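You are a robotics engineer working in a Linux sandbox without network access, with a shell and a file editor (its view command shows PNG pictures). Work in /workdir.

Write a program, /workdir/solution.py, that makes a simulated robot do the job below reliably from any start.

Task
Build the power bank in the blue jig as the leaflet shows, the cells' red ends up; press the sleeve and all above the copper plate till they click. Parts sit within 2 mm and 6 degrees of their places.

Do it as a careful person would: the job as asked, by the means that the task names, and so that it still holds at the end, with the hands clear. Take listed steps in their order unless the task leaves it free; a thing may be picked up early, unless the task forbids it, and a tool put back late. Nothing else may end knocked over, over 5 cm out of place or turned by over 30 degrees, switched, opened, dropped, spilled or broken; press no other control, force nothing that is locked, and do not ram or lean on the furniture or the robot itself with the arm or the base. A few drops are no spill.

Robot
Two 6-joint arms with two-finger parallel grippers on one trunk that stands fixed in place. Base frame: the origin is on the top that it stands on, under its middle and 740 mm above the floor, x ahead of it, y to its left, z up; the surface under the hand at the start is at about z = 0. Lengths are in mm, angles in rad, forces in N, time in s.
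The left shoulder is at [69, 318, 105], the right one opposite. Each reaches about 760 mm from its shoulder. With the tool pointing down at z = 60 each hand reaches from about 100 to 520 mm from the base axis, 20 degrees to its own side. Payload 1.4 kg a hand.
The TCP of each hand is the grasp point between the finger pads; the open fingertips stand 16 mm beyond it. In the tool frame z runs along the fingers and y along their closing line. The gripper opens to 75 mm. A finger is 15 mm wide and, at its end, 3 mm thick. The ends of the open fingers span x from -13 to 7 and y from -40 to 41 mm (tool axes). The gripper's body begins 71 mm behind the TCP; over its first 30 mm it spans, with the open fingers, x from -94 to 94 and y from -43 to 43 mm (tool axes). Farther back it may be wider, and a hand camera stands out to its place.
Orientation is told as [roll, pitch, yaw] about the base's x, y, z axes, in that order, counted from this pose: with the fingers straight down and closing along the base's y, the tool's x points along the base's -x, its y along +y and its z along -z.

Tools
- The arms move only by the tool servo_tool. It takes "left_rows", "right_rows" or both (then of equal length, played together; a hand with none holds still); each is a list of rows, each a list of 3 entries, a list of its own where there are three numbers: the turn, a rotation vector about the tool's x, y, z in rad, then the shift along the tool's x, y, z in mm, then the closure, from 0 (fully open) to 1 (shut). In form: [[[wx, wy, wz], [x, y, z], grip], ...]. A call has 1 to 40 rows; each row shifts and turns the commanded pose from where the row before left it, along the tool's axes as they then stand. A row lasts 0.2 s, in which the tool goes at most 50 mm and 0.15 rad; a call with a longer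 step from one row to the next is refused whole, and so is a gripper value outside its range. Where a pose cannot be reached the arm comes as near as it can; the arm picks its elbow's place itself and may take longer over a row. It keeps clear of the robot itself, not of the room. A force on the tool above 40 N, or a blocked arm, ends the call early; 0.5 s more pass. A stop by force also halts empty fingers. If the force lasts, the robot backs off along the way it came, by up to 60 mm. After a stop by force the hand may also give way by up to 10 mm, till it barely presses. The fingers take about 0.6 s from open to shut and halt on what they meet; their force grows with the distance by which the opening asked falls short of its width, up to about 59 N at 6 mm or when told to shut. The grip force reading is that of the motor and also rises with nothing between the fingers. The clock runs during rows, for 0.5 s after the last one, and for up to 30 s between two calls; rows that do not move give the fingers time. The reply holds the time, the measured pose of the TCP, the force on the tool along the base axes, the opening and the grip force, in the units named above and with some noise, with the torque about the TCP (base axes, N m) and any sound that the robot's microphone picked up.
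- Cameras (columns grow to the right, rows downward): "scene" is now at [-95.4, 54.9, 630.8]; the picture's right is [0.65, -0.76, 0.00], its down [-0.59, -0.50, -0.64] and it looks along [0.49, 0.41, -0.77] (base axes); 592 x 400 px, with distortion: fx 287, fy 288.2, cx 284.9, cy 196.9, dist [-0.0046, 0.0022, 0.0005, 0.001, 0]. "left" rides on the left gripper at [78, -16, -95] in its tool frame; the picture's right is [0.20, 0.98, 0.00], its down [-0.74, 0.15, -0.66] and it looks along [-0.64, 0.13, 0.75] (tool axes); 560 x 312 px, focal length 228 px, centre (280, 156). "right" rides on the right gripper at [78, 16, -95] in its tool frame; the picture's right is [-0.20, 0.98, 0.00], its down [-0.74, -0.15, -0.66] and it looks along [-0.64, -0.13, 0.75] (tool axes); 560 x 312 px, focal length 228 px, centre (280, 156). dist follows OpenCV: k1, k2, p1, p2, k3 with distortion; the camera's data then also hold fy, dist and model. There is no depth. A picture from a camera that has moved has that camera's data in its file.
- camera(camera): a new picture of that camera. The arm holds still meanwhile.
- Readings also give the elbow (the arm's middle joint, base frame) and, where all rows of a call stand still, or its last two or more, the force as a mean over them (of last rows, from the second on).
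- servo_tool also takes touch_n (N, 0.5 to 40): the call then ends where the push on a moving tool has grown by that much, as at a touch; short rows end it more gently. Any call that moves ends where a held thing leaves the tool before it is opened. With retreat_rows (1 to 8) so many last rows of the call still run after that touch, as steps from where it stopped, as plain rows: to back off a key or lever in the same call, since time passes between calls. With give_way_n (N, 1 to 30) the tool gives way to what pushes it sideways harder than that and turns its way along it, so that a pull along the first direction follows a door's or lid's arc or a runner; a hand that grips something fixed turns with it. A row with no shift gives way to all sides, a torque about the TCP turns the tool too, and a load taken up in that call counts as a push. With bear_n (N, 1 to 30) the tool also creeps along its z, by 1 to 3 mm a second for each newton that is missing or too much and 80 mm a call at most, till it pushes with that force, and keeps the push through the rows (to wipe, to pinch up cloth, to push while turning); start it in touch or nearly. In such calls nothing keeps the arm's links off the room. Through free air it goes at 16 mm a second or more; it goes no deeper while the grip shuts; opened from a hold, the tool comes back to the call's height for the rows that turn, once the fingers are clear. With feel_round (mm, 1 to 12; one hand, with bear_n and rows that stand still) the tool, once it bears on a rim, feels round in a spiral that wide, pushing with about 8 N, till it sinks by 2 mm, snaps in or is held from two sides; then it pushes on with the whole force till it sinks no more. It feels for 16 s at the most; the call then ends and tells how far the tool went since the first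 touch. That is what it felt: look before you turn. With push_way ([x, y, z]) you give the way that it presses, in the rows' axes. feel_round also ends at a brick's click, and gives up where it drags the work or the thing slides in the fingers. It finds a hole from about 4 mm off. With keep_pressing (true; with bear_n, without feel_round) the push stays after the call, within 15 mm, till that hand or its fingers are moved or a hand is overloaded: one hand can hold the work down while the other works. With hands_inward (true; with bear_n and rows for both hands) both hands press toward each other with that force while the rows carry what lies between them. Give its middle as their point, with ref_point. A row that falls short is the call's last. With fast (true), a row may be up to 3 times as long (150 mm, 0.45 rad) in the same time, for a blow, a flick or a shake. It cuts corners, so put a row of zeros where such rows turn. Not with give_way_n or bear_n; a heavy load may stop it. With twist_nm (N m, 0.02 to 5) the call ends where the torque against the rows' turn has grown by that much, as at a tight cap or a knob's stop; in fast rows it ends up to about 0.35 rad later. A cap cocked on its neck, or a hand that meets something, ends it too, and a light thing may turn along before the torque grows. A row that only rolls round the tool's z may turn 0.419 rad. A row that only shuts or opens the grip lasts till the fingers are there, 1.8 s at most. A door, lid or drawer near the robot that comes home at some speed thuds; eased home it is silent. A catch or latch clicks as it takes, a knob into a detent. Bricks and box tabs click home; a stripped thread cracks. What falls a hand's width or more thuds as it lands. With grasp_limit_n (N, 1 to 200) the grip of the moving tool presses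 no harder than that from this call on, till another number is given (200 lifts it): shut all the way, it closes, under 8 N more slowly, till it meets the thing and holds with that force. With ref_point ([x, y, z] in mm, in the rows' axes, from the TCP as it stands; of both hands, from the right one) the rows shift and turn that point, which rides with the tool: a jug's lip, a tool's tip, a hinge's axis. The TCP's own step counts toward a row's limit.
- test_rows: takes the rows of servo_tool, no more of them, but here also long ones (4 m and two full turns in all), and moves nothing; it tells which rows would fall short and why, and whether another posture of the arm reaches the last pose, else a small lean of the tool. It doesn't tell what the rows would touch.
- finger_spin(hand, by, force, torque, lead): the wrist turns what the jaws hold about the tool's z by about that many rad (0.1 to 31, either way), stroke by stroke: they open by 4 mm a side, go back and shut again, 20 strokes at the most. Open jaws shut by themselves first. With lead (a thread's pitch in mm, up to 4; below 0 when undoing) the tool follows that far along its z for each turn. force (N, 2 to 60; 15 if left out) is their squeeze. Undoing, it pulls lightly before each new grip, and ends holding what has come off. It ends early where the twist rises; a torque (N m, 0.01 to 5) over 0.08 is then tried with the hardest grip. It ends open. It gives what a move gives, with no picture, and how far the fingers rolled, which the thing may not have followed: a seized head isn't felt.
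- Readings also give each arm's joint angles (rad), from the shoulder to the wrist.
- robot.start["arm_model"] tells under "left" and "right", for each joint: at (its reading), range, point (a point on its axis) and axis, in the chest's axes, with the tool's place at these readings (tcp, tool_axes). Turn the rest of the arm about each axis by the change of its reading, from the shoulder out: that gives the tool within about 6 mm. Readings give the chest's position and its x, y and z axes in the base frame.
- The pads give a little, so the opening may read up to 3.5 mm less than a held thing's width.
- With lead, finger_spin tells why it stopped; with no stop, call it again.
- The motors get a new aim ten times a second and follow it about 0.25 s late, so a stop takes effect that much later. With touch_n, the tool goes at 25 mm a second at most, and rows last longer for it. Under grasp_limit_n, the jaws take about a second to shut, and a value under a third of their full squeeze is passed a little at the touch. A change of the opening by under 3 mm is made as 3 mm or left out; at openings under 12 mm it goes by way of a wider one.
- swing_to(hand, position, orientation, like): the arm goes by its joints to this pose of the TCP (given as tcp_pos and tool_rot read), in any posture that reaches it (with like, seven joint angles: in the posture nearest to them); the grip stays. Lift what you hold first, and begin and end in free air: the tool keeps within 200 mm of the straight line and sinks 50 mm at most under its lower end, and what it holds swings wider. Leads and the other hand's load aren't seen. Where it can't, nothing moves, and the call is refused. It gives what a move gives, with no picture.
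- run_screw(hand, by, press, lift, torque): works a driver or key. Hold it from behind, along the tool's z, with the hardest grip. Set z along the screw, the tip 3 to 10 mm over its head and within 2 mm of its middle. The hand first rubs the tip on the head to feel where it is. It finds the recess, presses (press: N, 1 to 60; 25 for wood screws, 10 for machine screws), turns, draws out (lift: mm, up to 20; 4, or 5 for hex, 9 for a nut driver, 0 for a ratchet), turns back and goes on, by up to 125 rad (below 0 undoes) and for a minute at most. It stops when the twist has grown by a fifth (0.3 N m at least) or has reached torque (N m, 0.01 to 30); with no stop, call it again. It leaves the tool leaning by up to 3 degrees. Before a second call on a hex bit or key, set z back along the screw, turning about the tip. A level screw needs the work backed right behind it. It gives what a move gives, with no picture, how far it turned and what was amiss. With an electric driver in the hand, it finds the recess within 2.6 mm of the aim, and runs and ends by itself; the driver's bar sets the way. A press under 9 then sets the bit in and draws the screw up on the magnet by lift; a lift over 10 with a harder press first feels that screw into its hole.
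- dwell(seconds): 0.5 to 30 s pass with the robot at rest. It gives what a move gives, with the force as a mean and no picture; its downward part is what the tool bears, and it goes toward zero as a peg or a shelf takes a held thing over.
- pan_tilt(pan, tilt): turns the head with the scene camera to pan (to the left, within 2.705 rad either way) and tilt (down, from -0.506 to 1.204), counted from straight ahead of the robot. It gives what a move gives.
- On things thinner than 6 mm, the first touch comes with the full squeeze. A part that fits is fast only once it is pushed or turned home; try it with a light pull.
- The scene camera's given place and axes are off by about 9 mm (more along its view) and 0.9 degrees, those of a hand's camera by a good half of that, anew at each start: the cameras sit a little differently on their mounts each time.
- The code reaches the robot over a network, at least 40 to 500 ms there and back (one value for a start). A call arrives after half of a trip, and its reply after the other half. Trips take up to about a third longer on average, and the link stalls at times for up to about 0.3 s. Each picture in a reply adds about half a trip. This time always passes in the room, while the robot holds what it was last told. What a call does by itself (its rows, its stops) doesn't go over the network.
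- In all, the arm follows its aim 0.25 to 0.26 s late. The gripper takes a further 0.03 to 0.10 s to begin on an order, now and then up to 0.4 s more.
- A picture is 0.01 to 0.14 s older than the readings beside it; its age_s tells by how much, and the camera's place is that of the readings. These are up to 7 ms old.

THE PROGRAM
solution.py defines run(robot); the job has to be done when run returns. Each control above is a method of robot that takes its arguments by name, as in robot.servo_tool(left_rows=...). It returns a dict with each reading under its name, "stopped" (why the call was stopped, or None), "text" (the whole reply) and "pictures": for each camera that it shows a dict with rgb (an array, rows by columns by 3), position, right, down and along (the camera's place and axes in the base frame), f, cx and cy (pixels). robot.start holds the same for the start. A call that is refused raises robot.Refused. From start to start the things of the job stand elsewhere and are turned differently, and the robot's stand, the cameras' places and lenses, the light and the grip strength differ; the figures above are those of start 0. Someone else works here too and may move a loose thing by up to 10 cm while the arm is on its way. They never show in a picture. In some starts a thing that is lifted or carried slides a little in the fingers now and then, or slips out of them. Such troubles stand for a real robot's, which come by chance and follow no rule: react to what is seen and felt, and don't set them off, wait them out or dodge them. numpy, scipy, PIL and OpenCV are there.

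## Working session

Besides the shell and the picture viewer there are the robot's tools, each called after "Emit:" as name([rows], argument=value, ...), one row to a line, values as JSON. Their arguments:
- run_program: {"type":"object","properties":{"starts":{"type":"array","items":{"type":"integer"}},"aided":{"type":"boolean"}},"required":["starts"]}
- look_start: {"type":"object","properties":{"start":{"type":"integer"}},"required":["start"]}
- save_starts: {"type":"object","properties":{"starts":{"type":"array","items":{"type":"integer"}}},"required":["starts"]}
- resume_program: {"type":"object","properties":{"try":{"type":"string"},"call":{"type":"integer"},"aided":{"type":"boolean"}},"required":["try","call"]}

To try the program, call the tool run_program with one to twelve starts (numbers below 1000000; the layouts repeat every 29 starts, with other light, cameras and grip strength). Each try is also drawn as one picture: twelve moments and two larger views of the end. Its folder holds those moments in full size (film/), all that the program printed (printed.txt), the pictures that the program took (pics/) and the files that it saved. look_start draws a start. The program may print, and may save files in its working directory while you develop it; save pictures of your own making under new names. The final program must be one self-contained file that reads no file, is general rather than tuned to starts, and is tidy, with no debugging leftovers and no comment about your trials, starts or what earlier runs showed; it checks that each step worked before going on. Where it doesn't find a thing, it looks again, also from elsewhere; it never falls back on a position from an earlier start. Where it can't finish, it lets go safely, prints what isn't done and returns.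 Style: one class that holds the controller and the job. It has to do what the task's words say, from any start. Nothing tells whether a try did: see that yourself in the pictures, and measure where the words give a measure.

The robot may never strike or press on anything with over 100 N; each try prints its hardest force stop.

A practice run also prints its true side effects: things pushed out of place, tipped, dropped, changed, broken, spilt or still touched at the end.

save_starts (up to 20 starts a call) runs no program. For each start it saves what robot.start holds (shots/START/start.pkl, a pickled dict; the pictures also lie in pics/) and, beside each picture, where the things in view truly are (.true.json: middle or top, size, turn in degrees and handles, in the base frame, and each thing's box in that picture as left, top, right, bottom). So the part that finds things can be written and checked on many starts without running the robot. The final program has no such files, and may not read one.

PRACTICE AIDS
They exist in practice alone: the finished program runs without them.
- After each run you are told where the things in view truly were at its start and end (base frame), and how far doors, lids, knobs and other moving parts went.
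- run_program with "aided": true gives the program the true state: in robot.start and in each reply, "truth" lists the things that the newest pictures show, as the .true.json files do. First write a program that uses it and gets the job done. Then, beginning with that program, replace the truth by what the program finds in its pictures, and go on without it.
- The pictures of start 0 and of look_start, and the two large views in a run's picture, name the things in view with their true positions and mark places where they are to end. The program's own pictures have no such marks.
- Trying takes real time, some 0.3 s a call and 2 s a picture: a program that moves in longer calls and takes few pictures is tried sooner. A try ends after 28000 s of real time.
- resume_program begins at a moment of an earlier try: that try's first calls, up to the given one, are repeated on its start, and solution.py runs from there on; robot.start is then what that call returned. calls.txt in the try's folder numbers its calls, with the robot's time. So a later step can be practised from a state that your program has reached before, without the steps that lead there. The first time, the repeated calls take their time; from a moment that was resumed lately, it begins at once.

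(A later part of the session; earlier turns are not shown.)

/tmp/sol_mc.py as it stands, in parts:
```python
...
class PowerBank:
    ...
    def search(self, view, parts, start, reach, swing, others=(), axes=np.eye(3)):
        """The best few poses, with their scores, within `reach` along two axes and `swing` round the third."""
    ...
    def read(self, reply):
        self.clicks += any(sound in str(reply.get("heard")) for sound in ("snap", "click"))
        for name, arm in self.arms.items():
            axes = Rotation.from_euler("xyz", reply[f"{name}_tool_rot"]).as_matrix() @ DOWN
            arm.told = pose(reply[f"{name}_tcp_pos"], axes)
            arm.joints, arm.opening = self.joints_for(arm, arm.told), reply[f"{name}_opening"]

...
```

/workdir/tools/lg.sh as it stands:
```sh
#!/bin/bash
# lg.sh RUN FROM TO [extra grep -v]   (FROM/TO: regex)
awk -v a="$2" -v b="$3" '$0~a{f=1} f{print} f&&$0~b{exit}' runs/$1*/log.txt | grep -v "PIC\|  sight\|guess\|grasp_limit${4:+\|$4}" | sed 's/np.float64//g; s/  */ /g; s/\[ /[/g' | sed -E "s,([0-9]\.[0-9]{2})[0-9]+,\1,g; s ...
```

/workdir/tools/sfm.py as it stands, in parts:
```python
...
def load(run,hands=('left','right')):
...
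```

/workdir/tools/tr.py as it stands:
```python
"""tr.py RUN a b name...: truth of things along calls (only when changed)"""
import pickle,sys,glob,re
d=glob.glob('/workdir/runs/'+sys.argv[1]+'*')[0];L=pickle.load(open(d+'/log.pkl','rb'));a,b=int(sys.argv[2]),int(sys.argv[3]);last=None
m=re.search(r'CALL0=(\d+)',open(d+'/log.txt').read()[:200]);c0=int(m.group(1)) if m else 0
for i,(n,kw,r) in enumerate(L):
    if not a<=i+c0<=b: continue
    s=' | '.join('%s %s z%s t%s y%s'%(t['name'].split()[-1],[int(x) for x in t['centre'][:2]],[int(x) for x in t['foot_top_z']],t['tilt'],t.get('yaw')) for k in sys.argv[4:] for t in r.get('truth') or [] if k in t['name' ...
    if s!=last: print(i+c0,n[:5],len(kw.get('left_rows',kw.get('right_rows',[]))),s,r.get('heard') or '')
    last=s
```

View /workdir/view/a.png

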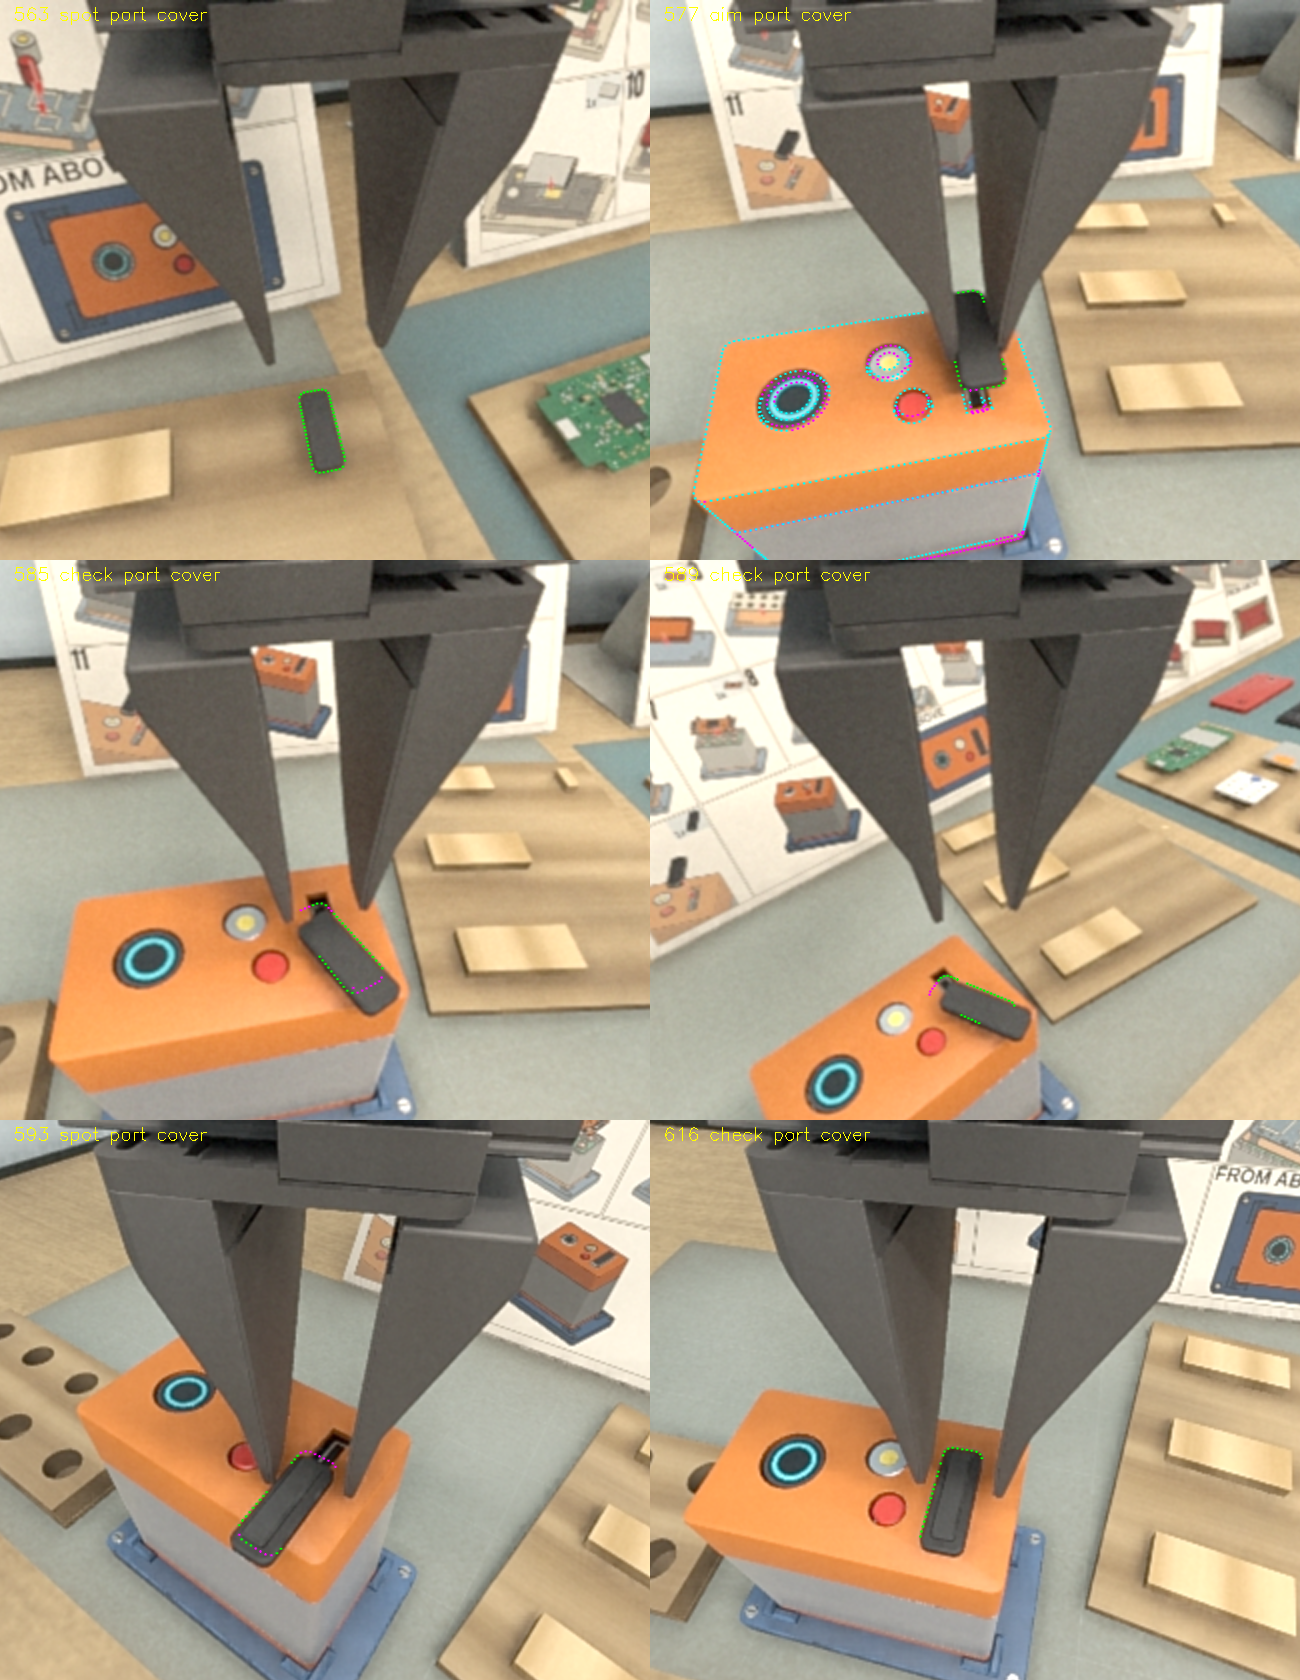

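```bash
cd /workdir && python - <<'E'
import pickle,numpy as np
np.set_printoptions(precision=1,suppress=True)
L=pickle.load(open('runs/036_start198/log.pkl','rb'))
for i in range(576,594):
    e=L[i]; r=e[2]
    t=[t for t in r.get('truth',[]) if 'port' in t.get('name','')]
    kw={k:(len(v) if 'rows' in k else v) for k,v in e[1].items()}
    print(i,e[0],kw, r.get('clock'), r.get('right_tcp_pos'), r.get('right_tool_rot'), r.get('right_opening'), r.get('right_force'), t and (t[0]['centre'],t[0]['yaw'],t[0]['tilt']), r['text'][-60:] if 'click' in r['text'] or 'thud' in r['text'] else '')
E
grep -n "port cover" src/0*.py; sed -n 262,280p src/50_hands.py
```

```text
576 servo_tool {'right_rows': 2} 1049.3 [256.4, 35.2, 137.8] [0.054, -0.046, 0.037] 12.0 [2.1, 4.1, 3.4] ([261.0, 29.0, 120.0], -89.0, 3) 
577 camera {'camera': 'right'} None None None None None ([261.0, 29.0, 120.0], -89.0, 3) 
578 servo_tool {'right_rows': 6} 1051.8 [257.0, 36.0, 125.6] [0.033, -0.021, 0.028] 12.0 [-0.2, 0.1, 1.4] ([260.0, 30.0, 108.0], -90.0, 2) 
579 servo_tool {'right_rows': 4} 1053.2 [254.2, 38.3, 125.8] [0.021, -0.023, 0.028] 12.0 [0.1, -4.7, 2.2] ([259.0, 30.0, 108.0], -90.0, 2) 
580 camera {'camera': 'right'} None None None None None ([259.0, 30.0, 108.0], -90.0, 2) 
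581 servo_tool {'right_rows': 2} 1054.9 [256.6, 36.3, 125.8] [0.026, -0.028, 0.03] 12.0 [1.5, 3.4, 4.2] ([260.0, 30.0, 108.0], -90.0, 2) 
582 servo_tool {'right_rows': 2} 1055.9 [256.2, 36.6, 128.0] [0.026, -0.028, 0.031] 12.0 [-1.0, -2.6, -1.5] ([260.0, 30.0, 110.0], -90.0, 2) 
583 servo_tool {'right_rows': 1} 1056.9 [256.6, 37.0, 128.2] [0.024, -0.033, 0.028] 20.0 [1.6, 3.1, 2.1] ([244.0, 27.0, 110.0], -65.0, 0) 
584 servo_tool {'right_rows': 3} 1058.2 [256.4, 37.9, 137.2] [0.026, -0.035, 0.03] 20.0 [-3.6, -6.0, -4.1] ([244.0, 27.0, 110.0], -65.0, 0) 
585 camera {'camera': 'right'} None None None None None ([244.0, 27.0, 110.0], -65.0, 0) 
586 servo_tool {'right_rows': 5} 1060.8 [267.8, 3.6, 169.2] [0.445, -0.098, 0.269] 20.0 [4.7, 4.7, 3.7] ([244.0, 27.0, 110.0], -65.0, 0) 
587 camera {'camera': 'right'} None None None None None ([244.0, 27.0, 110.0], -65.0, 0) 
588 servo_tool {'right_rows': 7} 1063.7 [238.5, 30.1, 186.1] [0.147, -0.148, -0.428] 20.0 [-0.5, -3.2, -2.2] ([244.0, 27.0, 110.0], -65.0, 0) 
589 camera {'camera': 'right'} None None None None None ([244.0, 27.0, 110.0], -65.0, 0) 
590 servo_tool {'right_rows': 13} 1068.2 [265.7, -300.8, 460.3] [-0.024, -1.244, 0.028] 20.0 [-0.4, -0.6, 1.1] ([244.0, 27.0, 110.0], -65.0, 0) 
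591 servo_tool {'left_rows': 1} 1069.2 [265.6, -300.9, 460.2] [-0.021, -1.245, 0.023] 20.0 [-0.7, 0.5, 1.7] ([244.0, 27.0, 110.0], -65.0, 0) 
592 servo_tool {'left_rows': 14} 1072.7 [265.8, -301.2, 460.2] [-0.021, -1.244, 0.021] 20.0 [0.3, 0.1, 0.9] ([241.0, 27.0, 110.0], 93.0, 180) 
593 camera {'camera': 'left'} None None None None None ([241.0, 27.0, 110.0], 93.0, 180) 
src/05_shapes.py:91:    "port cover": [block("black", 13.0, 35.0, 5.5, 8.0, corner=3.0), block("black", 7.4, 30.4, 0, 5.5)],
src/05_shapes.py:130:    "port cover": kind_of(2, 16, [("black", 7, 22)], 13, 4.3, "top cap", (30.8, 0, 19.5), 5.5, True),
        slid = max((self.fit(view, parts, start, wide, first=first) for _, first in offers), key=lambda fit: fit.score, default=found)
        self.say("  load", name, found.score, found.count, gap(pose(TIP), inverse(view.tool) @ found.pose) * [57, 57, 57, 1, 1, 1], "wide", slid.score, slid.count, gap(pose(TIP), inverse(view.tool) @ slid.pose) * [57, 57, 57, 1, 1, 1])
        if slid.score > found.score + 0.1 + 3 / max(slid.count, 1):
            self.say("  SLID")
            found, arm.taken = slid, inverse(view.tool) @ slid.pose @ parts[0][1]
        arm.held = name, inverse(view.tool) @ found.pose @ parts[0][1]
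        return found

    # ------------------------------------------------------------------ pressing

    def give(self, arm):
        """By how much the commands must lead the soft joints for the load or the fingertips to press down with 1 N."""
        points, ways, tool = self.true_chain(arm, arm.joints)
        return np.cross(ways, carry(tool, arm.held[1][:3, 3] if arm.held else TIP) - points) @ -Z / STIFFNESS

    def bear(self, arm, tool, shifts, forces=LIGHT):
        """Leads the tool through some shifts from a pose while it presses straight down."""
        give, path = self.give(arm), [self.reach(arm, pose(shift) @ tool, 0.0) for shift in shifts]
        path = [joints + give * force for joints, force in zip(path, np.broadcast_to(forces, len(path))) if joints is not None]
```

```bash
cd /workdir && grep -n "^LIGHT\|^PUSHES\|^STIFF\|^RUBS\|^YAW_TR\|^DABS\|^GRIP" src/00_head.py src/05_shapes.py; cat > tools/pc.py <<'E'
import pickle,numpy as np,sys,glob,re
for d in sorted(sum([glob.glob('runs/'+a+'*') for a in sys.argv[1:]],[])):
    try: L=pickle.load(open(d+'/log.pkl','rb'))
    except Exception: continue
    txt=open(d+'/log.txt').read()
    m=re.search(r'MARK (\d+) aimed port cover',txt)
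    if not m: continue
    a=int(m.group(1)); out=[]; last=None
    jig=[t for e in L for t in (e[2].get('truth',[]) if isinstance(e[2],dict) else []) if t['name']=='top cap'][-1]['centre']
    for i in range(a,min(a+45,len(L))):
        e=L[i]; r=e[2]
        t=[t for t in r.get('truth',[]) if 'port' in t.get('name','')]
        if not t or e[0]=='camera': continue
        t=t[0]; arm='left' if 'left_rows' in e[1] else 'right'
        s='%d,%d,%d/%d/%d'%(t['centre'][0]-jig[0],t['centre'][1]-jig[1]+30,t['centre'][2],t['yaw']+90,t['tilt'])
        op=r.get(arm+'_opening',0)
        s2=s+(' o' if op>16 else ' s' if op<5 else '')
        if s2!=last: out.append(s2+('!' if 'click' in r['text'] else ''))
        last=s2
        if t['centre'][2]<=107 and 'click' in r['text']: break
    print(d[5:],' | '.join(out)[:330])
E
python tools/pc.py 034 035 036
```

```text
src/00_head.py:31:STIFFNESS = np.array([80, 80, 80, 10, 10, 10]) * 1000  # N mm to the rad
src/05_shapes.py:138:GRIP = 55
src/05_shapes.py:139:LIGHT = 2.5  # the force with which a part is rubbed on its seat
src/05_shapes.py:140:RUBS = ((2, 6, 8), (8, 9, 8), (8, 7, 6), (6, 5, 4), (4, 2, 0))  # radii of the turns, call by call
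src/05_shapes.py:141:DABS = 8
src/05_shapes.py:142:YAW_TRIALS = np.radians([0, 0, 0.6, -0.6, -1.2, 0.6, 1.2])
src/05_shapes.py:143:PUSHES = (7, 13, 19, 24, 28, 31, 33, 33)
034_start145 
034_start146 2,-1,110/0/1 | 1,-1,110/0/3 | 1,-1,110/0/2 | 0,0,110/0/1 | 0,0,108/-1/0 o | 0,0,108/-1/0 s | 0,0,108/0/4 s | 0,0,107/0/0 s | 0,0,107/0/0 o
034_start147 0,-1,109/0/1 | 1,-1,109/0/2 | 0,0,109/0/1 | 0,0,111/0/1 | 0,0,108/-1/0 o | 0,0,108/-1/0 s | 0,0,108/-1/5 s | 0,-1,108/-1/4 s | 0,0,107/-1/1 s | 0,0,107/-1/0 s | 0,0,107/-1/0 o
034_start155 1,0,108/0/1 | 0,1,108/0/2 | 1,0,108/0/1 | 1,0,108/0/0 o | 1,0,108/0/0 s | 1,0,108/0/1 s | 0,0,107/0/0 s | 0,0,107/0/0 o
034_start156 2,-2,112/-1/1 | 3,-4,112/0/2 | 6,-7,111/0/2 | 5,-7,111/0/2 | 4,-5,112/-1/2 | 3,-5,111/0/1 | 1,-5,112/0/2 | 1,-5,111/0/1 | 1,-6,112/0/1 | 1,-2,120/0/1 | 2,0,112/0/1 | -1,0,112/-1/1 | -2,0,112/-1/1 | -2,0,112/0/1 | -1,0,112/0/1 | 0,-1,112/0/1 | 1,0,112/-1/1 | -1,0,112/-1/1 | -3,0,112/-1/1 | 2,-4,112/-1/2 | 3,-5,111/0/1 | 2,-6,111/
034_start157 0,-1,108/0/1 | 1,-1,108/0/2 | 0,-1,108/0/1 | -1,0,108/0/2 | -1,0,108/0/1 | 0,0,109/0/1 | 0,0,108/0/0 o | 0,0,108/0/0 s | 0,0,108/0/1 s | 0,-1,107/0/0 s | 0,0,107/0/0 s | 0,0,107/0/0 o
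034_start158 
034_start160 2,-2,110/-1/0 | 4,-3,110/0/1 | 5,-4,110/0/1 | 3,-2,110/-1/1 | 3,-2,110/0/1 | 3,-2,110/-1/0 | 0,0,110/-1/1 | 1,0,108/0/0 | 1,0,108/0/0 o | 1,0,108/0/0 s | 0,-1,108/0/5 s | 0,-1,108/0/4 s | 1,-1,108/0/3 s | 0,-1,107/0/1 s | 0,0,107/0/0 s | 0,0,107/0/0 o
034_start161 2,-1,111/-1/26 | 2,-1,110/-1/26 | 2,-2,111/-2/25 | 2,-1,110/-1/26 | 1,0,110/-1/26 | 0,3,110/-1/25 | 1,2,110/-1/26 | 1,2,111/-1/26 | 2,1,121/-1/27 | 3,1,111/-1/26 | 0,0,110/-1/26 | -1,0,111/-1/26 | -1,-1,111/-1/26 | 0,1,110/-1/26 | -2,1,111/-1/26 | -1,1,111/-1/27 | 1,-2,110/-1/27 | 2,-1,111/-1/27 | 4,-3,112/-1/26 | 6,-5,111/-1/26
035_start163 2,-2,110/0/1 | 4,-6,111/0/2 | 2,-1,109/0/3 | 1,-1,109/0/2 | 1,-1,109/0/1 | 0,0,109/0/1 | 1,-1,109/0/1 | 1,-1,108/0/0 o | 1,-1,108/0/0 s | 1,-1,108/0/1 s | 1,-1,107/0/0 s | 1,-1,107/0/0 o
035_start166 2,-1,110/0/1 | 1,-1,108/0/1 | 0,-1,108/-1/1 | -1,0,108/-1/2 | 0,-1,108/0/1 | 0,0,108/-1/1 | 0,0,108/-1/0 o | 0,0,108/-1/0 s | 0,-1,108/-1/1 s | 0,-1,107/-1/0 s | 0,0,107/-1/0 s | 0,0,107/-1/0 o
035_start167 -1,-1,108/180/0 | 1,-1,108/181/1 | 1,-1,108/180/1 | 0,-1,108/180/0 | -1,-1,108/180/1 | 0,-2,108/181/1 | 0,-1,108/180/1 | 0,-1,108/180/0 o | 0,-1,108/180/0 s | 0,-1,109/180/5 s | -1,-1,108/180/4 s | -1,-1,107/180/1 s | 0,-1,107/180/0 s | 0,-1,107/180/0 o
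035_start168 
035_start169 1,-2,111/-1/17 | 3,-3,111/-1/17 | 3,-2,111/-1/17 | 0,1,111/-1/16 | 0,1,111/-1/17 | 0,2,112/-2/18 | 0,2,110/-1/17 o | 0,2,110/-1/17 s | 0,1,109/-1/16 s | 0,1,109/-1/20 s | 1,0,109/-1/19 s | 0,0,108/-1/17 s | 0,-1,107/2/0 s | 0,0,107/2/0 s | 0,0,107/2/0 o
035_start172 2,-4,110/0/1 | 3,-5,110/0/2 | 4,-5,110/0/2 | 4,-5,110/0/1 | 3,-4,110/0/1 | 0,0,110/0/1 | 0,-1,108/0/1 | 0,-1,108/0/0 o | 0,-1,108/0/0 s | 0,-1,108/1/5 s | 0,-1,108/1/4 s | 0,-1,107/1/1 s | 0,-1,107/1/0 s | 0,-1,107/1/0 o
035_start173 2,-2,110/-1/0 | 3,-3,110/0/1 | 3,-4,110/0/1 | 3,-4,110/0/0 | 3,-3,110/0/0 | -1,0,108/0/1 | 0,-1,108/0/0 | 0,0,108/-1/0 o | 0,0,108/-1/0 s | 0,-1,108/-1/2 s | 0,-1,107/-1/0 s | 0,0,107/-1/0 s | 0,0,107/-1/0 o
036_start177 
036_start188 1,-1,110/1/2 | 1,-1,109/1/3 | 0,-1,109/1/1 | -1,0,109/1/2 | 0,-1,109/1/2 | 0,0,109/1/2 | 0,0,108/1/0 o | 0,0,108/1/0 s | 0,0,108/1/3 s | 0,0,108/1/4 s | 0,0,107/1/0 s | 0,0,107/1/0 o
036_start189 1,-1,108/0/1 | 1,-1,108/0/2 | 1,-1,108/0/1 | 1,-1,108/0/0 | 0,0,108/0/1 | 0,-1,108/0/0 | 1,-1,109/0/0 | 1,-1,108/0/0 o | 1,-1,108/0/0 s | 1,-1,108/0/5 s | 0,-1,108/0/4 s | 0,-1,107/0/1 s | 0,-1,107/0/0 s | 0,-1,107/0/0 o
036_start191 2,-3,110/0/1 | 4,-4,110/0/1 | 4,-5,110/-1/1 | 4,-4,110/-1/1 | 3,-4,110/-1/1 | 0,0,110/-1/2 | 1,-1,108/0/1 | 1,-1,110/-1/1 | 1,-1,108/0/0 o | 1,-1,108/0/0 s | 1,-1,108/0/4 s | 0,-1,108/0/4 s | 0,-1,107/0/1 s | 0,-1,107/0/0 s | 0,-1,107/0/0 o
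036_start194 -2,-1,110/1/2 | -2,-1,110/1/1 | -2,-1,109/1/2 | -3,0,110/1/2 | -3,0,109/0/2 | -4,-1,111/0/2 | -4,-1,110/1/0 o | -4,-1,110/1/0 s | -4,-1,110/1/1 s | -4,-1,110/1/2 s | -4,-1,109/1/2 s | -4,-1,109/1/3 s | -4,-1,108/1/5 s | -3,-1,108/1/5 s | -3,-1,109/1/6 s | -2,0,108/1/5 s | -1,-1,108/1/5 s | -1,-1,107/1/0 s | 0,0,107/1/0 s | 0,0,1
036_start195 3,-2,110/-1/0 | 3,-1,110/-1/0 | 4,-1,110/-1/0 | 4,-1,110/-1/1 | 3,-1,110/-1/1 | 3,0,110/-1/2 | 3,0,110/-1/1 | 3,0,110/-1/2 | 3,0,109/-1/6 o | 3,-1,109/0/7 | 0,-1,123/0/7 | 0,-1,118/0/3 | 2,0,110/1/3 | 1,-1,108/0/2 | 1,0,108/0/2 | 1,0,108/1/3 | 0,0,109/0/4 | 0,0,108/1/3 | 0,0,109/1/3 | 0,0,108/1/0 o | 0,0,108/1/0 s
036_start198 0,0,108/0/2 | -1,0,108/0/2 | 0,0,108/0/2 | 0,0,110/0/2 | -16,-3,110/25/0 o | -19,-3,110/183/180 o | -19,0,113/183/179 | -3,-1,128/181/179 | -2,-1,121/182/175 | -3,0,114/181/175 | -3,0,114/181/176 | -3,0,114/181/175 | -3,0,114/182/175 | -3,0,110/182/180 o | -3,0,110/182/180 s | -3,0,110/182/179 s
036_start199 1,-1,109/0/1 | 2,-1,109/0/3 | 1,-1,109/0/2 | 1,-1,109/0/1 | 0,0,109/0/1 | 1,-1,109/0/1 | 0,-1,108/0/0 o | 0,-1,108/0/0 s | 1,-1,108/-1/1 s | 1,-1,108/-1/2 s | 1,-1,107/-1/7 s | 1,-1,107/0/1 s | 0,-1,107/0/0 s | 0,-1,107/0/0 o
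036_start200 
```

```bash
cd /workdir && W=190 tools/lg.sh 036_start179 "MARK 481 " "#590" | grep -v "^ *stack\|NEW" | head -70; python tools/tr.py 036_start179 481 856 "charge indicator" | head -20
```

```text
== MARK 481 built torch cpu 112 wall 1552 rss 255
PLAN indicator left 6.44 [194.99 195.06 26.32] [0.14 0. -0.99] 37
 stands [(0.02, 1.0), (0.19, 0.8), (0.01, 0.8), (0.0, 0.9)]
 spot indicator 0.0 0.39 [0.46 -1.59 -0.06 -0.23 0.04 0.15]
 GONE indicator
 MISSED indicator 37.4
explore left 96.45 255.89 ['indicator', 'port cover'] []
explore left 43.46 175.7 ['indicator', 'port cover'] []
explore left 70.1 139.84 ['indicator', 'port cover'] [('indicator', 0.17)]
explore left 34.79 126.23 ['indicator', 'port cover'] [('indicator', 0.17)]
explore left 20.88 119.47 ['indicator', 'port cover'] [('indicator', 0.11)]
explore left 13.34 101.95 ['indicator', 'port cover'] [('indicator', 0.11)]
explore right 14.63 99.39 ['indicator', 'port cover'] [('indicator', 0.11)]
explore right 105.86 86.88 ['indicator', 'port cover'] [('indicator', 0.11), ('port cover', 0.4)]
explore right 6.27 82.68 ['indicator'] [('indicator', 0.11)]
explore right 64.05 80.07 ['indicator'] [('indicator', 0.11), ('indicator', 0.21)]
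explore right 25.01 78.26 ['indicator'] [('indicator', 0.11), ('indicator', 0.16)]
explore right 18.67 77.57 ['indicator'] [('indicator', 0.11), ('indicator', 0.26)]
explore right 9.76 77.14 ['indicator'] [('indicator', 0.11), ('indicator', 0.38)]
explore left 17.27 76.05 ['indicator'] [('indicator', 0.11), ('indicator', 0.38)]
explore left 8.98 74.17 ['indicator'] [('indicator', 0.07), ('indicator', 0.35)]
explore left 7.74 66.47 ['indicator'] [('indicator', 0.07), ('indicator', 0.35)]
explore left 4.0 65.36 ['indicator'] [('indicator', 0.07), ('indicator', 0.34)]
explore left 4.02 61.62 ['indicator'] [('indicator', 0.07), ('indicator', 0.34)]
explore left 3.87 58.19 ['indicator'] [('indicator', 0.07), ('indicator', 0.34)]
explore left 3.26 56.99 ['indicator'] [('indicator', 0.07), ('indicator', 0.38)]
explore right 4.31 54.99 ['indicator'] [('indicator', 0.38)]
explore right 79.33 51.15 ['indicator'] [('indicator', 0.38), ('indicator', 0.28)]
SHIFT indicator [75.74 -178.32 -0.14] None
PLAN indicator right 35.24 [75.74 -178.32 -0.14] [-0.41 0. -0.91] 27
 stands [(0.59, 1.0), (0.61, 1.0), (0.58, 1.0), (0.52, 1.0), (0.35, 0.9), (0.47, 1.0), (0.51, 1.0), (0.59, 1.0), (0.5, 1.0)]
 end indicator 0.98 12.0 0.37
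 spot indicator 0.63 1.0 [-0.75 -1.33 1.17 0.12 -0.06 -0.5 ]
 MISSED indicator 27.5
SHIFT indicator [74.67 -179.68 3.78] None
explore right 73.99 197.59 ['indicator'] [('indicator', 0.38)]
 end indicator 0.87 0 0.38
 end indicator 0.88 0 0.4
explore right 145.55 135.53 ['indicator'] [('indicator', 0.38), ('indicator', 0.38)]
SHIFT indicator [74.74 -177.67 1.96] ('right', (52.53), ([135. , 119.22, 0. ]), (1.0), ([-0.54, 0. , -0.84]))
 stands [(0.6, 1.0), (0.61, 1.0), (0.6, 1.0), (0.35, 0.9), (0.61, 1.0), (0.45, 1.0), (0.6, 1.0), (0.61, 1.0), (0.16, 0.9)]
 end indicator 1.0 12.0 0.27
 spot indicator 0.6 1.0 [1.18 -1.66 1.15 0.22 0.11 -0.23]
 #551 r n=6 {} pos [74.5, -171.7, 65.6] F [-0.4, -0.7, 1.3] op 27.5 {'right hand out of reach, approached as far as the arm can': "row 5 (row 5: the arm would meet the robot's body; short by
 MISSED indicator 27.5
SHIFT indicator [75.13 -179.17 2.5 ] ('right', (58.89), ([150. , -150.78, 0. ]), (1.0), ([-0.54, 0. , -0.84]))
 stands [(0.56, 1.0), (0.56, 1.0), (0.57, 1.0), (0.33, 0.9), (0.47, 1.0), (0.37, 1.0), (0.56, 1.0), (0.56, 1.0), (0.22, 0.9)]
 end indicator 1.0 12.0 0.4
 spot indicator 0.55 1.0 [0.32 -1.63 0.98 0.25 -0.01 -0.29]
 #560 r n=7 {} pos [74.7, -172.8, 65.4] F [0.4, -0.4, 1.6] op 30.4 {'right hand out of reach, approached as far as the arm can': "row 6 (row 6: the arm would meet the robot's body; short by 
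 MISSED indicator 30.4
SHIFT indicator [74.94 -179.4 2.26] ('right', (63.37), ([150. , -105.78, 0. ]), (1.0), ([-0.54, 0. , -0.84]))
 stands [(0.6, 1.0), (0.61, 1.0), (0.61, 1.0), (0.35, 0.9), (0.38, 0.9), (0.6, 1.0), (0.45, 1.0), (0.59, 1.0), (0.15, 0.9)]
 end indicator 1.0 12.0 0.34
 spot indicator 0.59 1.0 [-0.98 -0.9 1.68 0.14 -0.28 -0.23]
 #569 r n=7 {} pos [73.3, -172.1, 66.0] F [-0.8, -2.3, 1.6] op 27.5 {'right hand out of reach, approached as far as the arm can': "row 6 (row 6: the arm would meet the robot's body; short by
 MISSED indicator 27.5
SHIFT indicator [74.03 -179.52 2.58] ('right', (72.44), ([150. , -150.78, 0. ]), (1.0), ([-0.54, 0. , -0.84]))
 stands [(0.58, 1.0), (0.57, 1.0), (0.56, 1.0), (0.39, 0.9), (0.35, 0.9), (0.36, 1.0), (0.57, 1.0), (0.58, 1.0), (0.55, 1.0)]
 end indicator 1.0 12.0 0.35
 spot indicator 0.53 1.0 [-0.95 -0.59 2.22 0.15 -0.26 -0.33]
 #578 r n=7 {} pos [74.5, -172.8, 64.9] F [-1.2, -5.0, 0.8] op 30.4 {'right hand out of reach, approached as far as the arm can': "row 6 (row 6: the arm would meet the robot's body; short by
 MISSED indicator 30.4
SHIFT indicator [74.18 -179.85 3.31] ('right', (75.50), ([150. , -15.78, 0. ]), (1.0), ([-0.54, 0. , -0.84]))
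 stands [(0.58, 1.0), (0.61, 1.0), (0.61, 1.0), (0.33, 0.9), (0.57, 1.0), (0.59, 1.0), (0.6, 1.0), (0.39, 1.0), (0.21, 0.9)]
 end indicator 1.0 12.0 0.37
 spot indicator 0.61 1.0 [1.77 -1.75 -0.04 0.26 0.21 -0.33]
 #587 r n=7 {} pos [74.7, -172.5, 65.5] F [0.3, 0.4, 1.4] op 30.4 {'right hand out of reach, approached as far as the arm can': "row 6 (row 6: the arm would meet the robot's body; short by 5
 MISSED indicator 30.4
SHIFT indicator [74.79 -179.82 3.6 ] None
481 camer 0 indicator [75,-178] z[0,12] t0 y19 
485 camer 0  
522 camer 0 indicator [75,-178] z[0,12] t0 y19 
524 camer 0  
533 camer 0 indicator [75,-178] z[0,12] t0 y19 
598 camer 0  
600 camer 0 indicator [75,-178] z[0,12] t0 y19 
606 camer 0  
608 camer 0 indicator [75,-178] z[0,12] t0 y19 
610 camer 0  
626 camer 0 indicator [75,-178] z[0,12] t0 y19 
628 camer 0  
656 camer 0 indicator [75,-178] z[0,12] t0 y19 
658 camer 0  
662 camer 0 indicator [75,-178] z[0,12] t0 y19 
664 camer 0  
670 camer 0 indicator [75,-178] z[0,12] t0 y19 
672 camer 0  
679 camer 0 indicator [75,-178] z[0,12] t0 y19 
683 camer 0  
```

```bash
cd /workdir && cat src/45_plan.py
```

```text
    # ------------------------------------------------------------------ planning

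    @staticmethod
    def lying(thing):
        return abs(thing.pose[2, 2]) < 0.5

    @staticmethod
    def upended(thing):
        return thing.pose[2, 2] < -0.5

    def swapped(self, name, place):
        """A round part's pose with its ends swapped."""
        return place @ pose(Z * self.models[name].top, DOWN)

    def spins(self, name, place):
        """The poses in which a part is the same as in this one, for all that is known, and a hand can close on it level."""
        turns = PARTS[name].turns or (24 if abs(place[2, 2]) > 0.97 else 2)
        spins = [place @ flat(0, 0, 0, 2 * np.pi * k / turns) for k in range(turns)]
        if name == "button" and abs(place[2, 2]) < 0.5 and not self.button_tried:
            spins += [self.swapped(name, spin) for spin in spins]
        return spins

    def starts_of(self, thing):
        """The poses in which a part may be taken, with their cost: a round one yields to fingers that close askew."""
        skews, pivot = [(0, np.zeros(3))], Z * self.models[thing.name].top / 2
        if self.lying(thing):
            skews = [(7 * bool(yaw) + 5 * bool(roll), (yaw, 0, roll)) for yaw in (0, -0.35, 0.35) for roll in (0, -0.22, 0.22)]
        elif not PARTS[thing.name].turns and thing.pose[2, 2] > 0.97:
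            rolls = {0.21: 10, 0.35: 16} if self.pinched else {0.21: 10} if thing.name in SMALL else {}
            skews += [(cost, X * roll * way) for roll, cost in rolls.items() for way in (-1, 1)]
            pivot = Z * (PARTS[thing.name].tip + 2)
        return [(cost, place @ pose(pivot, turn(skew)) @ pose(-pivot))
                for place in self.spins(thing.name, thing.pose) for cost, skew in skews]

    @staticmethod
    def grasp(place, angle, width, cost):
        """The fingertips at a place on a part, closing along its y and tilted from its z about that line."""
        return Record(tool=place @ pose(axes=turn(Y * angle) @ DOWN) @ pose(-TIP), width=width, cost=cost)

    def upright_grasps(self, name):
        part = PARTS[name]
        holds = [(flat(0, 0, part.tip, np.pi / 2 * (name == "port cover")), part.width, 0)]
        if name == "bottom cap":
            holds += [(flat(0, y, 2.5), 5, 12) for y in (-25.5, 25.5)]
        if part.turns == 1:
            holds += [(flat(0, 0, part.tip, np.pi), part.width, 0)]
        return [self.grasp(place @ pose(Z * 6 * abs(np.sin(angle))), angle, width, cost + more * (1 + (part.level > 0)))
                for place, width, cost in holds for tilt, more in {0: 0, 8: 0.5, 16: 2, 24: 5, 32: 10}.items()
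                for angle in np.radians(sorted({-tilt, tilt}))]

    def outstretched_grasps(self, name):
        """Grasps of a standing round part with the very ends of slanting fingers, for where the hand has no room."""
        part = PARTS[name]
        return [self.grasp(pose((2.5 * np.sign(angle), 0, part.tip + 1.5)), angle, part.width, 12)
                for angle in np.radians([-42, 42 if name == "cell" else 33]) if not part.turns]

    def lying_grasps(self, name, tilts, share=0.6):
        """Grasps of a round part whose x points up or down, at some tilts from its axis."""
        width, level = PARTS[name].width, share * self.models[name].top if name == "cell" else 7
        return [self.grasp(pose((np.sign(angle) * max(1.3 + 6 * abs(np.cos(angle)) - width / 2, -4), 0, level)), angle, width, cost)
                for tilt, cost in tilts.items() for angle in np.radians([-tilt, tilt])]

    def end_grasps(self, name):
        """Grasps of a lying round part by its ends."""
        width, top = PARTS[name].width, self.models[name].top
        return [self.grasp(pose((width / 2 - 2 - 6 * np.sin(abs(angle)), 0, top / 2), np.c_[-way * Y, way * Z, -X]), angle, top, 3 + 4 * abs(angle))
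                for way in (-1, 1) for angle in np.radians([0, -20, 20, -31, 31, -42, 42])]

    def strain(self, arm, place, grasp, rise=15):
        """What speaks against an arm's having a grasp on a part at a pose and rising straight from there."""
        tool, postures = place @ grasp.tool, []
        if min((carry(tool, PALM[:, :3])[:, 2] - PALM[:, 3]).min(), carry(tool, (HEEL[0], 0, HEEL[1]))[2]) < 0.5:
            return np.inf
        for height in (-4, rise):
            postures.append(self.reach(arm, raised(tool, height), 0.011 if self.pinched else 0.03, min(grasp.width + 11, 75)))
            if postures[-1] is None:
                return np.inf
        margins = np.minimum(postures - JOINT_LOW, JOINT_HIGH - postures).min(0)
        cramped = 0.15 * max(25 - self.guard(arm, postures[0], grasp.width), 0)
        return cramped + 10 * np.maximum(0.25 - margins, 0).sum() + norm(tool[:3, 3] - arm.base) / 150 + abs(postures[0][5])

    def clearance(self, arm, tool, opening, boxes, heights):
        """The least room of the empty hand at some heights on its way up from a pose."""
        room = np.inf
        for step in np.diff(heights, prepend=0):
            tool = self.lifted(arm, tool, step, opening)
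            if tool is None or room < -7:
                return min(room, -5)
            balls = self.balls_of(arm, self.reach(arm, tool, 0.0, opening), opening)
            tips = balls[:, 3] + norm(balls[:, :3] - tool[:3, 3]) < 25
            room = min(room, self.distances(boxes, balls).min(), (balls[:, 2] - balls[:, 3] + 5 * tips).min() - 2)
        return room

    def cheapest(self, arm, places, grasp, rise, weigh, limit):
        """The best of a part's poses for a grasp, by their cost, the arm's strain and a dearer weighing."""
        offers = [(cost + self.strain(arm, place, grasp, rise), place) for cost, place in places if cost < limit]
        best = Record(cost=np.inf)
        for number, (cost, place) in enumerate(sorted(offers, key=lambda offer: offer[0])[:120]):
            if cost < min(best.cost, limit) and (number < 40 or best.cost == np.inf):
                more, opening = weigh(place @ grasp.tool)
                more += self.failed(arm, place @ grasp.tool)
                if cost + more < best.cost:
                    best = Record(cost=cost + more, place=place, opening=opening)
        return best

    def weigh_pick(self, arm, tool, width, boxes):
        """What speaks against bringing open fingers down round a width, and the best opening for it."""
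        rooms = {}
        for opening in (min(width + extra, 75) for extra in (17, 11, 7)):
            rooms[opening] = self.clearance(arm, tool, opening, boxes, (2.5, 10, 25, 55, 85))
            if not -7 < rooms[opening] < (opening - width) / 2 - 3.5:
                break
        opening = max(rooms, key=rooms.get)
        return (0.6 * max(6 - rooms[opening], 0) ** 2 if rooms[opening] > 1 else np.inf), opening

    def stop_over(self, arm, tool, width, boxes):
        """How far over a pose the hand has to stay for its fingers to be free of all that stands there."""
        heights = (height for height in np.r_[0:8:1.0, 8:25:2.0]
                   if self.clearance(arm, tool, width + 3, boxes, (height + 0.5,)) > 0.3)
        return next(heights, np.inf)

    def weigh_put(self, arm, tool, width, boxes, slack):
        """What speaks against letting go of a part at most `slack` over its place, and the opening for it."""
        height, opening = self.stop_over(arm, tool, width, boxes) if slack else 0, min(width + (7 if slack else 16), 75)
        heights = height + np.array([4, 15, 40] if slack else [0.5, 15, 50, 85])
        room = self.clearance(arm, tool, opening, boxes, heights) if height <= slack else -1
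        return (0.3 * height + 0.4 * max(4 + 2 * (not slack) - room, 0) ** 2 if room > 0.5 else np.inf), opening

    def failed(self, arm, tool):
        """What speaks against a pose near which the arm has failed before."""
        return sum(6 for name, other in self.failures if name == arm.name and norm(gap(tool, other) * (60, 60, 60, 1, 1, 1)) < 14)

    def best_pick(self, arm, grasp, places, boxes, limit):
        return self.cheapest(arm, places, grasp, 15, lambda tool: self.weigh_pick(arm, tool, grasp.width, boxes), limit)

    def best_put(self, arm, grasp, places, boxes, rise, slack, limit):
        return self.cheapest(arm, places, grasp, rise, lambda tool: self.weigh_put(arm, tool, grasp.width, boxes, slack), limit)

    def plan(self, thing, grasps, targets, rise=15, slack=0.0, berth=0.0):
        """The best arm, grasp and pair of poses to take a part to one of some targets, or None."""
        thing.pose = raised(thing.pose, max(self.floor_at(thing.name, self.middle(thing)) - self.level_of(thing.name, thing.pose), 0))
        best, starts = Record(cost=PLAN_LIMIT), self.starts_of(thing)
        for arm in self.arms.values():
            boxes, without = self.obstacles(arm), self.obstacles(arm, [thing], berth)
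            for grasp in sorted(grasps, key=lambda grasp: grasp.cost):
                cost = grasp.cost + (arm is not self.busy)
                pick = self.best_pick(arm, grasp, starts, boxes, best.cost - cost - 1)
                put = self.best_put(arm, grasp, targets, without, rise, slack, best.cost - cost - pick.cost)
                if cost + pick.cost + put.cost < best.cost:
                    best = Record(cost=cost + pick.cost + put.cost, thing=thing, arm=arm, grasp=grasp, pick=pick, put=put,
                                  refused=False)
        return best if best.cost < PLAN_LIMIT else None

    def seat_of(self, name, hole=(0, 0, 0)):
        """Where a part belongs, whether or not the parts under it are there yet."""
        base = self.jig.pose if PARTS[name].on == "jig" else self.seat_of(PARTS[name].on)
        return base @ pose(np.add(PARTS[name].seat, hole))

    def stack_top(self):
        return max(thing.pose[2, 3] + self.models[thing.name].top for thing in self.stack)

    def plan_seating(self, thing, seat, berth=7.0):
        """A plan that takes a part straight to its seat, with room to rub it in, or None."""
        if self.lying(thing) or self.upended(thing):
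            return None
        part = PARTS[thing.name]
        rise = max(self.stack_top() - seat[2, 3] if thing.name in ("cell", "sleeve") else 0, part.entry) + 10
        targets = [(0, place) for place in self.spins(thing.name, seat)]
        return self.plan(thing, self.upright_grasps(thing.name), targets, rise, max(part.entry - 1.5, 1), berth)

    def free_spots(self, thing):
        """Some spots of bare table near the jig, well apart, each with what speaks against it."""
        boxes = self.boxes([(other.pose @ place, half, corner) for other in self.things if other is not thing
                            for place, half, corner in self.models[other.name].boxes] + self.fixtures(self.busy))
        room = self.measure(boxes, self.table * (1, 1, 0.3)).min(0) - self.models[thing.name].radius
        away = self.table[:, :2] - self.jig.pose[:2, 3]
        costs = 0.15 * np.maximum(55 - room, 0) + norm(away) / 150 + 10 * self.interest
        spots = []
        for index in np.argsort(costs):
            point = self.table[index, :2]
            fair = room[index] > 14 and -250 < away[index, 1] < 400 and 110 < point[0] < self.jig.pose[0, 3] + 170
            if fair and len(spots) < 14 and all(norm(point - other) > 44 for _, other in spots):
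                spots.append((costs[index], point))
        return spots

    def plan_standing(self, thing):
        """A plan that stands a part on a free spot from which one of the arms can seat it, or None."""
        name, part, lying = thing.name, PARTS[thing.name], self.lying(thing)
        if part.level and name != "port cover" or self.upended(thing):
            return None
        seats = self.spins(name, self.seat_of(name))
        onward = [(arm, grasp, grasp.cost + min(self.strain(arm, seat, grasp, part.entry + 10) for seat in seats))
                  for arm in self.arms.values() for grasp in self.upright_grasps(name) if grasp.cost < 5]
        onward = sorted((way for way in onward if way[2] < np.inf), key=lambda way: way[2])[:6]
        leans = {0: 0, 10: 0.5, 17: 1.5, 24: 5} if lying and name != "cell" else {0: 0}
        targets = []
        for cost, point in self.free_spots(thing):
            yaws = np.arange(12) * np.pi / 6
            ways = [min((more + self.strain(arm, flat(*point, 0, yaw), grasp) for arm, grasp, more in onward), default=np.inf) for yaw in yaws]
            for index, yaw in enumerate(yaws):
                way = min(ways[index::12] if part.turns == 1 else ways[index % 6::6] if part.turns else ways)
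                targets += [(cost + way + more, self.tipped(name, (*point, 0), yaw, np.radians(lean)) @ flat(0, 0, 0, spin))
                            for lean, more in leans.items() for spin in ((0, np.pi) if lean else (0,)) if way < np.inf]
        grasps = self.lying_grasps(name, RAISING) if lying else self.upright_grasps(name) + self.outstretched_grasps(name)
        return self.plan(thing, grasps, targets)

    def plan_laying(self, thing):
        """A plan that lays a lying or upended round part on a free spot where it is easy to raise, or None."""
        name, targets = thing.name, []
        if PARTS[name].turns or thing.pose[2, 2] > 0.5:
            return None
        if self.upended(thing):
            grasps = self.lying_grasps(name, {172: 2, 160: 0, 148: 1, 136: 4})
            grasps += self.lying_grasps(name, {180 - tilt: cost for tilt, cost in RAISING.items()}, 0.4) * (name == "cell")
            leans = {90: 0, 104: 0.5, 116: 2} if name in ("button", "torch") else {90: 0}
        else:
            grasps = self.lying_grasps(name, {90 + tilt: (tilt / 18) ** 2 for tilt in range(-36, 37, 9)}) + self.end_grasps(name)
            leans = {90: 0}
        arms = [(arm, self.obstacles(arm, [thing])) for arm in self.arms.values()]
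        for (cost, point), yaw in itertools.product(self.free_spots(thing), np.arange(12) * np.pi / 6):
            spins = [(0, spin) for spin in self.spins(name, self.tipped(name, (*point, 0), yaw))]
            way = 9
            for (arm, boxes), grasp in itertools.product(arms, self.lying_grasps(name, {60: 0})):
                way = min(way, self.best_pick(arm, grasp, spins, boxes, way).cost)
            targets += [(cost + way + more, self.tipped(name, (*point, 0), yaw, np.radians(lean)) @ flat(0, 0, 0, spin))
                        for lean, more in leans.items() for spin in (0, np.pi) if way < 9]
        return self.plan(thing, grasps, targets)
```

```bash
cd /workdir && awk '/SHIFT indicator/{f=1} f' runs/036_start179/log.txt | sed -e 's/  */ /g' | cut -c1-330 | sed -n '1,14p;26,40p'; grep -n "def guard" -A48 src/10_arms.py; grep -n "def fixtures" -A16 src/*.py | cut -d- -f2- | cut -c1-200
```

```text
SHIFT indicator [ 75.74 -178.32 -0.14] None
PLAN indicator right 35.24 [ 75.74 -178.32 -0.14] [-0.41 0. -0.91] 27
 #538 PIC 140 right
 #540 PIC 141 right
 sight jig 1 0.0 0.8 0.0 0.0 [0. 0. 0. 0.]
 stands [(0.59, 1.0), (0.61, 1.0), (0.58, 1.0), (0.52, 1.0), (0.35, 0.9), (0.47, 1.0), (0.51, 1.0), (0.59, 1.0), (0.5, 1.0)]
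 end indicator 0.98 12.0 0.37
 spot indicator 0.63 1.0 [-0.75 -1.33 1.17 0.12 -0.06 -0.5 ]
 MISSED indicator 27.5
SHIFT indicator [ 74.67 -179.68 3.78] None
 #543 PIC 142 right
explore right 73.99 197.59 ['indicator'] [('indicator', 0.38)]
 sight jig 1 0.68 0.9 0.58 0.33 [0.04 0.13 1.67 0.99]
 sight foot 3 0.85 0.99 0.83 0.24 [ 0.19 0.96 -1.43 -0.35]
 #548 PIC 144 right
 #550 PIC 145 right
 sight jig 1 0.77 1.0 0.77 0.42 [-0.09 0.45 1.16 0.97]
 stands [(0.6, 1.0), (0.61, 1.0), (0.6, 1.0), (0.35, 0.9), (0.61, 1.0), (0.45, 1.0), (0.6, 1.0), (0.61, 1.0), (0.16, 0.9)]
 end indicator 1.0 12.0 0.27
 spot indicator 0.6 1.0 [ 1.18 -1.66 1.15 0.22 0.11 -0.23]
 #551 r n=6 {} pos [74.5, -171.7, 65.6] F [-0.4, -0.7, 1.3] op 27.5 {'right hand out of reach, approached as far as the arm can': "row 5 (row 5: the arm would meet the robot's body; short by 5.0 mm and 0.0 rad)"}
 MISSED indicator 27.5
SHIFT indicator [ 75.13 -179.17 2.5 ] ('right', np.float64(58.89278265234878), array([ 150. , -150.78, 0. ]), np.float64(1.0), array([-0.54, 0. , -0.84]))
 #557 PIC 146 right
 #559 PIC 147 right
 sight jig 1 0.78 0.97 0.74 0.42 [-0.09 0.08 0.8 0.52]
 stands [(0.56, 1.0), (0.56, 1.0), (0.57, 1.0), (0.33, 0.9), (0.47, 1.0), (0.37, 1.0), (0.56, 1.0), (0.56, 1.0), (0.22, 0.9)]
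 end indicator 1.0 12.0 0.4
 spot indicator 0.55 1.0 [ 0.32 -1.63 0.98 0.25 -0.01 -0.29]
49:    def guard(self, arm, joints, opening):
50-        """The room that is left, at some readings, before the robot would refuse to move for fear of its own body."""
51-        points, ways, tool = self.chain(arm, joints)
52-        side, finger = SIDE[arm.name], GUARD_FINGER + (0, opening / 2, 0, 0)
53-        hand = np.vstack([GUARD_HAND * (1, -side, 1, 1), finger, finger * (1, -1, 1, 1)])
54-        motor = points[4] - 45 * side * ways[4]
55-        centres, radii = np.vstack([points[3:5], motor, carry(tool, hand[:, :3])]), np.r_[45, 35, 52, hand[:, 3]]
56-        along = unit(points[2] - points[1])
57-        inward = np.cross(ways[1], along)
58-        upper = np.r_[points[1] - 10 * inward - 3 * along, points[1] - 36 * inward + 200 * along, 57]
59-        rods = np.vstack([upper, GUARD_RODS, GUARD_PARKED * (1, side, 1, 1, side, 1, 1)])
60-        starts, ends, girths = np.split(rods[:, None], (3, 6), 2)
61-        shares = np.clip(((centres - starts) * (ends - starts)).sum(2) / norm(ends - starts) ** 2, 0, 1)
62-        rooms = norm(centres - starts - shares[..., None] * (ends - starts)) - radii - girths[..., 0]
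63-        wrist_out = (points[4] - points[0]) @ np.cross(ways[1], Z)
64-        return min(rooms.min(), wrist_out - 25)
65-
66-    def reach(self, arm, tool, margin=0.05, opening=None):
67-        """The readings at which the tool truly has this pose; None beyond the joints' range or too near the body."""
68-        true = self.joints_for(arm, pose(-arm.errors[10:13]) @ tool)
69-        if (true < JOINT_LOW).any() or (true > JOINT_HIGH).any():
70-            return None
71-        joints = true - self.errors_at(arm, true - arm.errors[:6])
72-        within = min((joints - JOINT_LOW).min(), (JOINT_HIGH - joints).min()) > margin
73-        return joints if within and self.guard(arm, joints, opening or arm.opening) > 3.5 + 200 * margin else None
74-
75-    @staticmethod
76-    def mount_of(arm):
77-        return nudge(arm.mount, arm.errors[13:])
78-
79-    def place_view(self, view):
80-        """Gives a hand camera's view its pose by what is now known of the arm's errors."""
81-        arm = self.arms[view.camera]
82-        view.tool = self.tool_at(arm, view.joints)
83-        view.pose = view.tool @ self.mount_of(arm)
84-
85-    def levers(self, arm, joints, origin):
86-        """The twist about an origin that each of the arm's errors gives to what its camera sees."""
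87-        points, ways, tool = self.true_chain(arm, joints)
88-        by_joint = np.c_[ways, np.cross(ways, origin - points)]
89-        axes, eye = tool[:3, :3].T, carry(tool, self.mount_of(arm)[:3, 3])
90-        return np.vstack([by_joint, by_joint[1:5] * self.loads(arm, joints)[:, None], np.eye(6)[3:],
91-                          np.c_[axes, np.cross(axes, origin - eye)], np.c_[np.zeros((3, 3)), axes]]).T
92-
93-    def play_in(self, arm, joints, origin):
94-        """The covariance of what no calibration explains, as a twist about an origin."""
95-        levers = self.levers(arm, joints, origin)[:, :6] * JOINT_PLAY
96-        return levers @ levers.T + spread(0.1, 0.1, 0.3, 0.3)
97-
src/30_motion.py:31:    def fixtures(self, arm):
32-        """Boxes for the mast, the arms' posts, the other arm, the wall and the leaflets."""
33-        boxes = [self.rod(rod[:3], rod[3:6], rod[6] - 3) for rod in GUARD_RODS[:2]]
34-        boxes += [(pose((0, 0, 8)), (55, 55, 14), 55)] + self.walls
35-        for other in self.arms.values():
36-            boxes += [(pose(other.base + Z * 22), (38, 38, 22), 38), (pose(other.base + Z * 100), (52, 52, 58), 45)]
37-            boxes += [] if other is arm else self.body_of(other)
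38-        return boxes
39-
40-    @staticmethod
41-    def boxes(boxes):
42-        places, halves, corners = (np.array(column, float) for column in zip(*boxes))
43-        return Record(backs=np.linalg.inv(places), halves=halves, corners=corners)
44-
45-    def obstacles(self, arm, skip=(), berth=0.0):
46-        """All that an arm has to keep off, but for the table, with a berth round the loose parts."""
47-        boxes = self.fixtures(arm)
```

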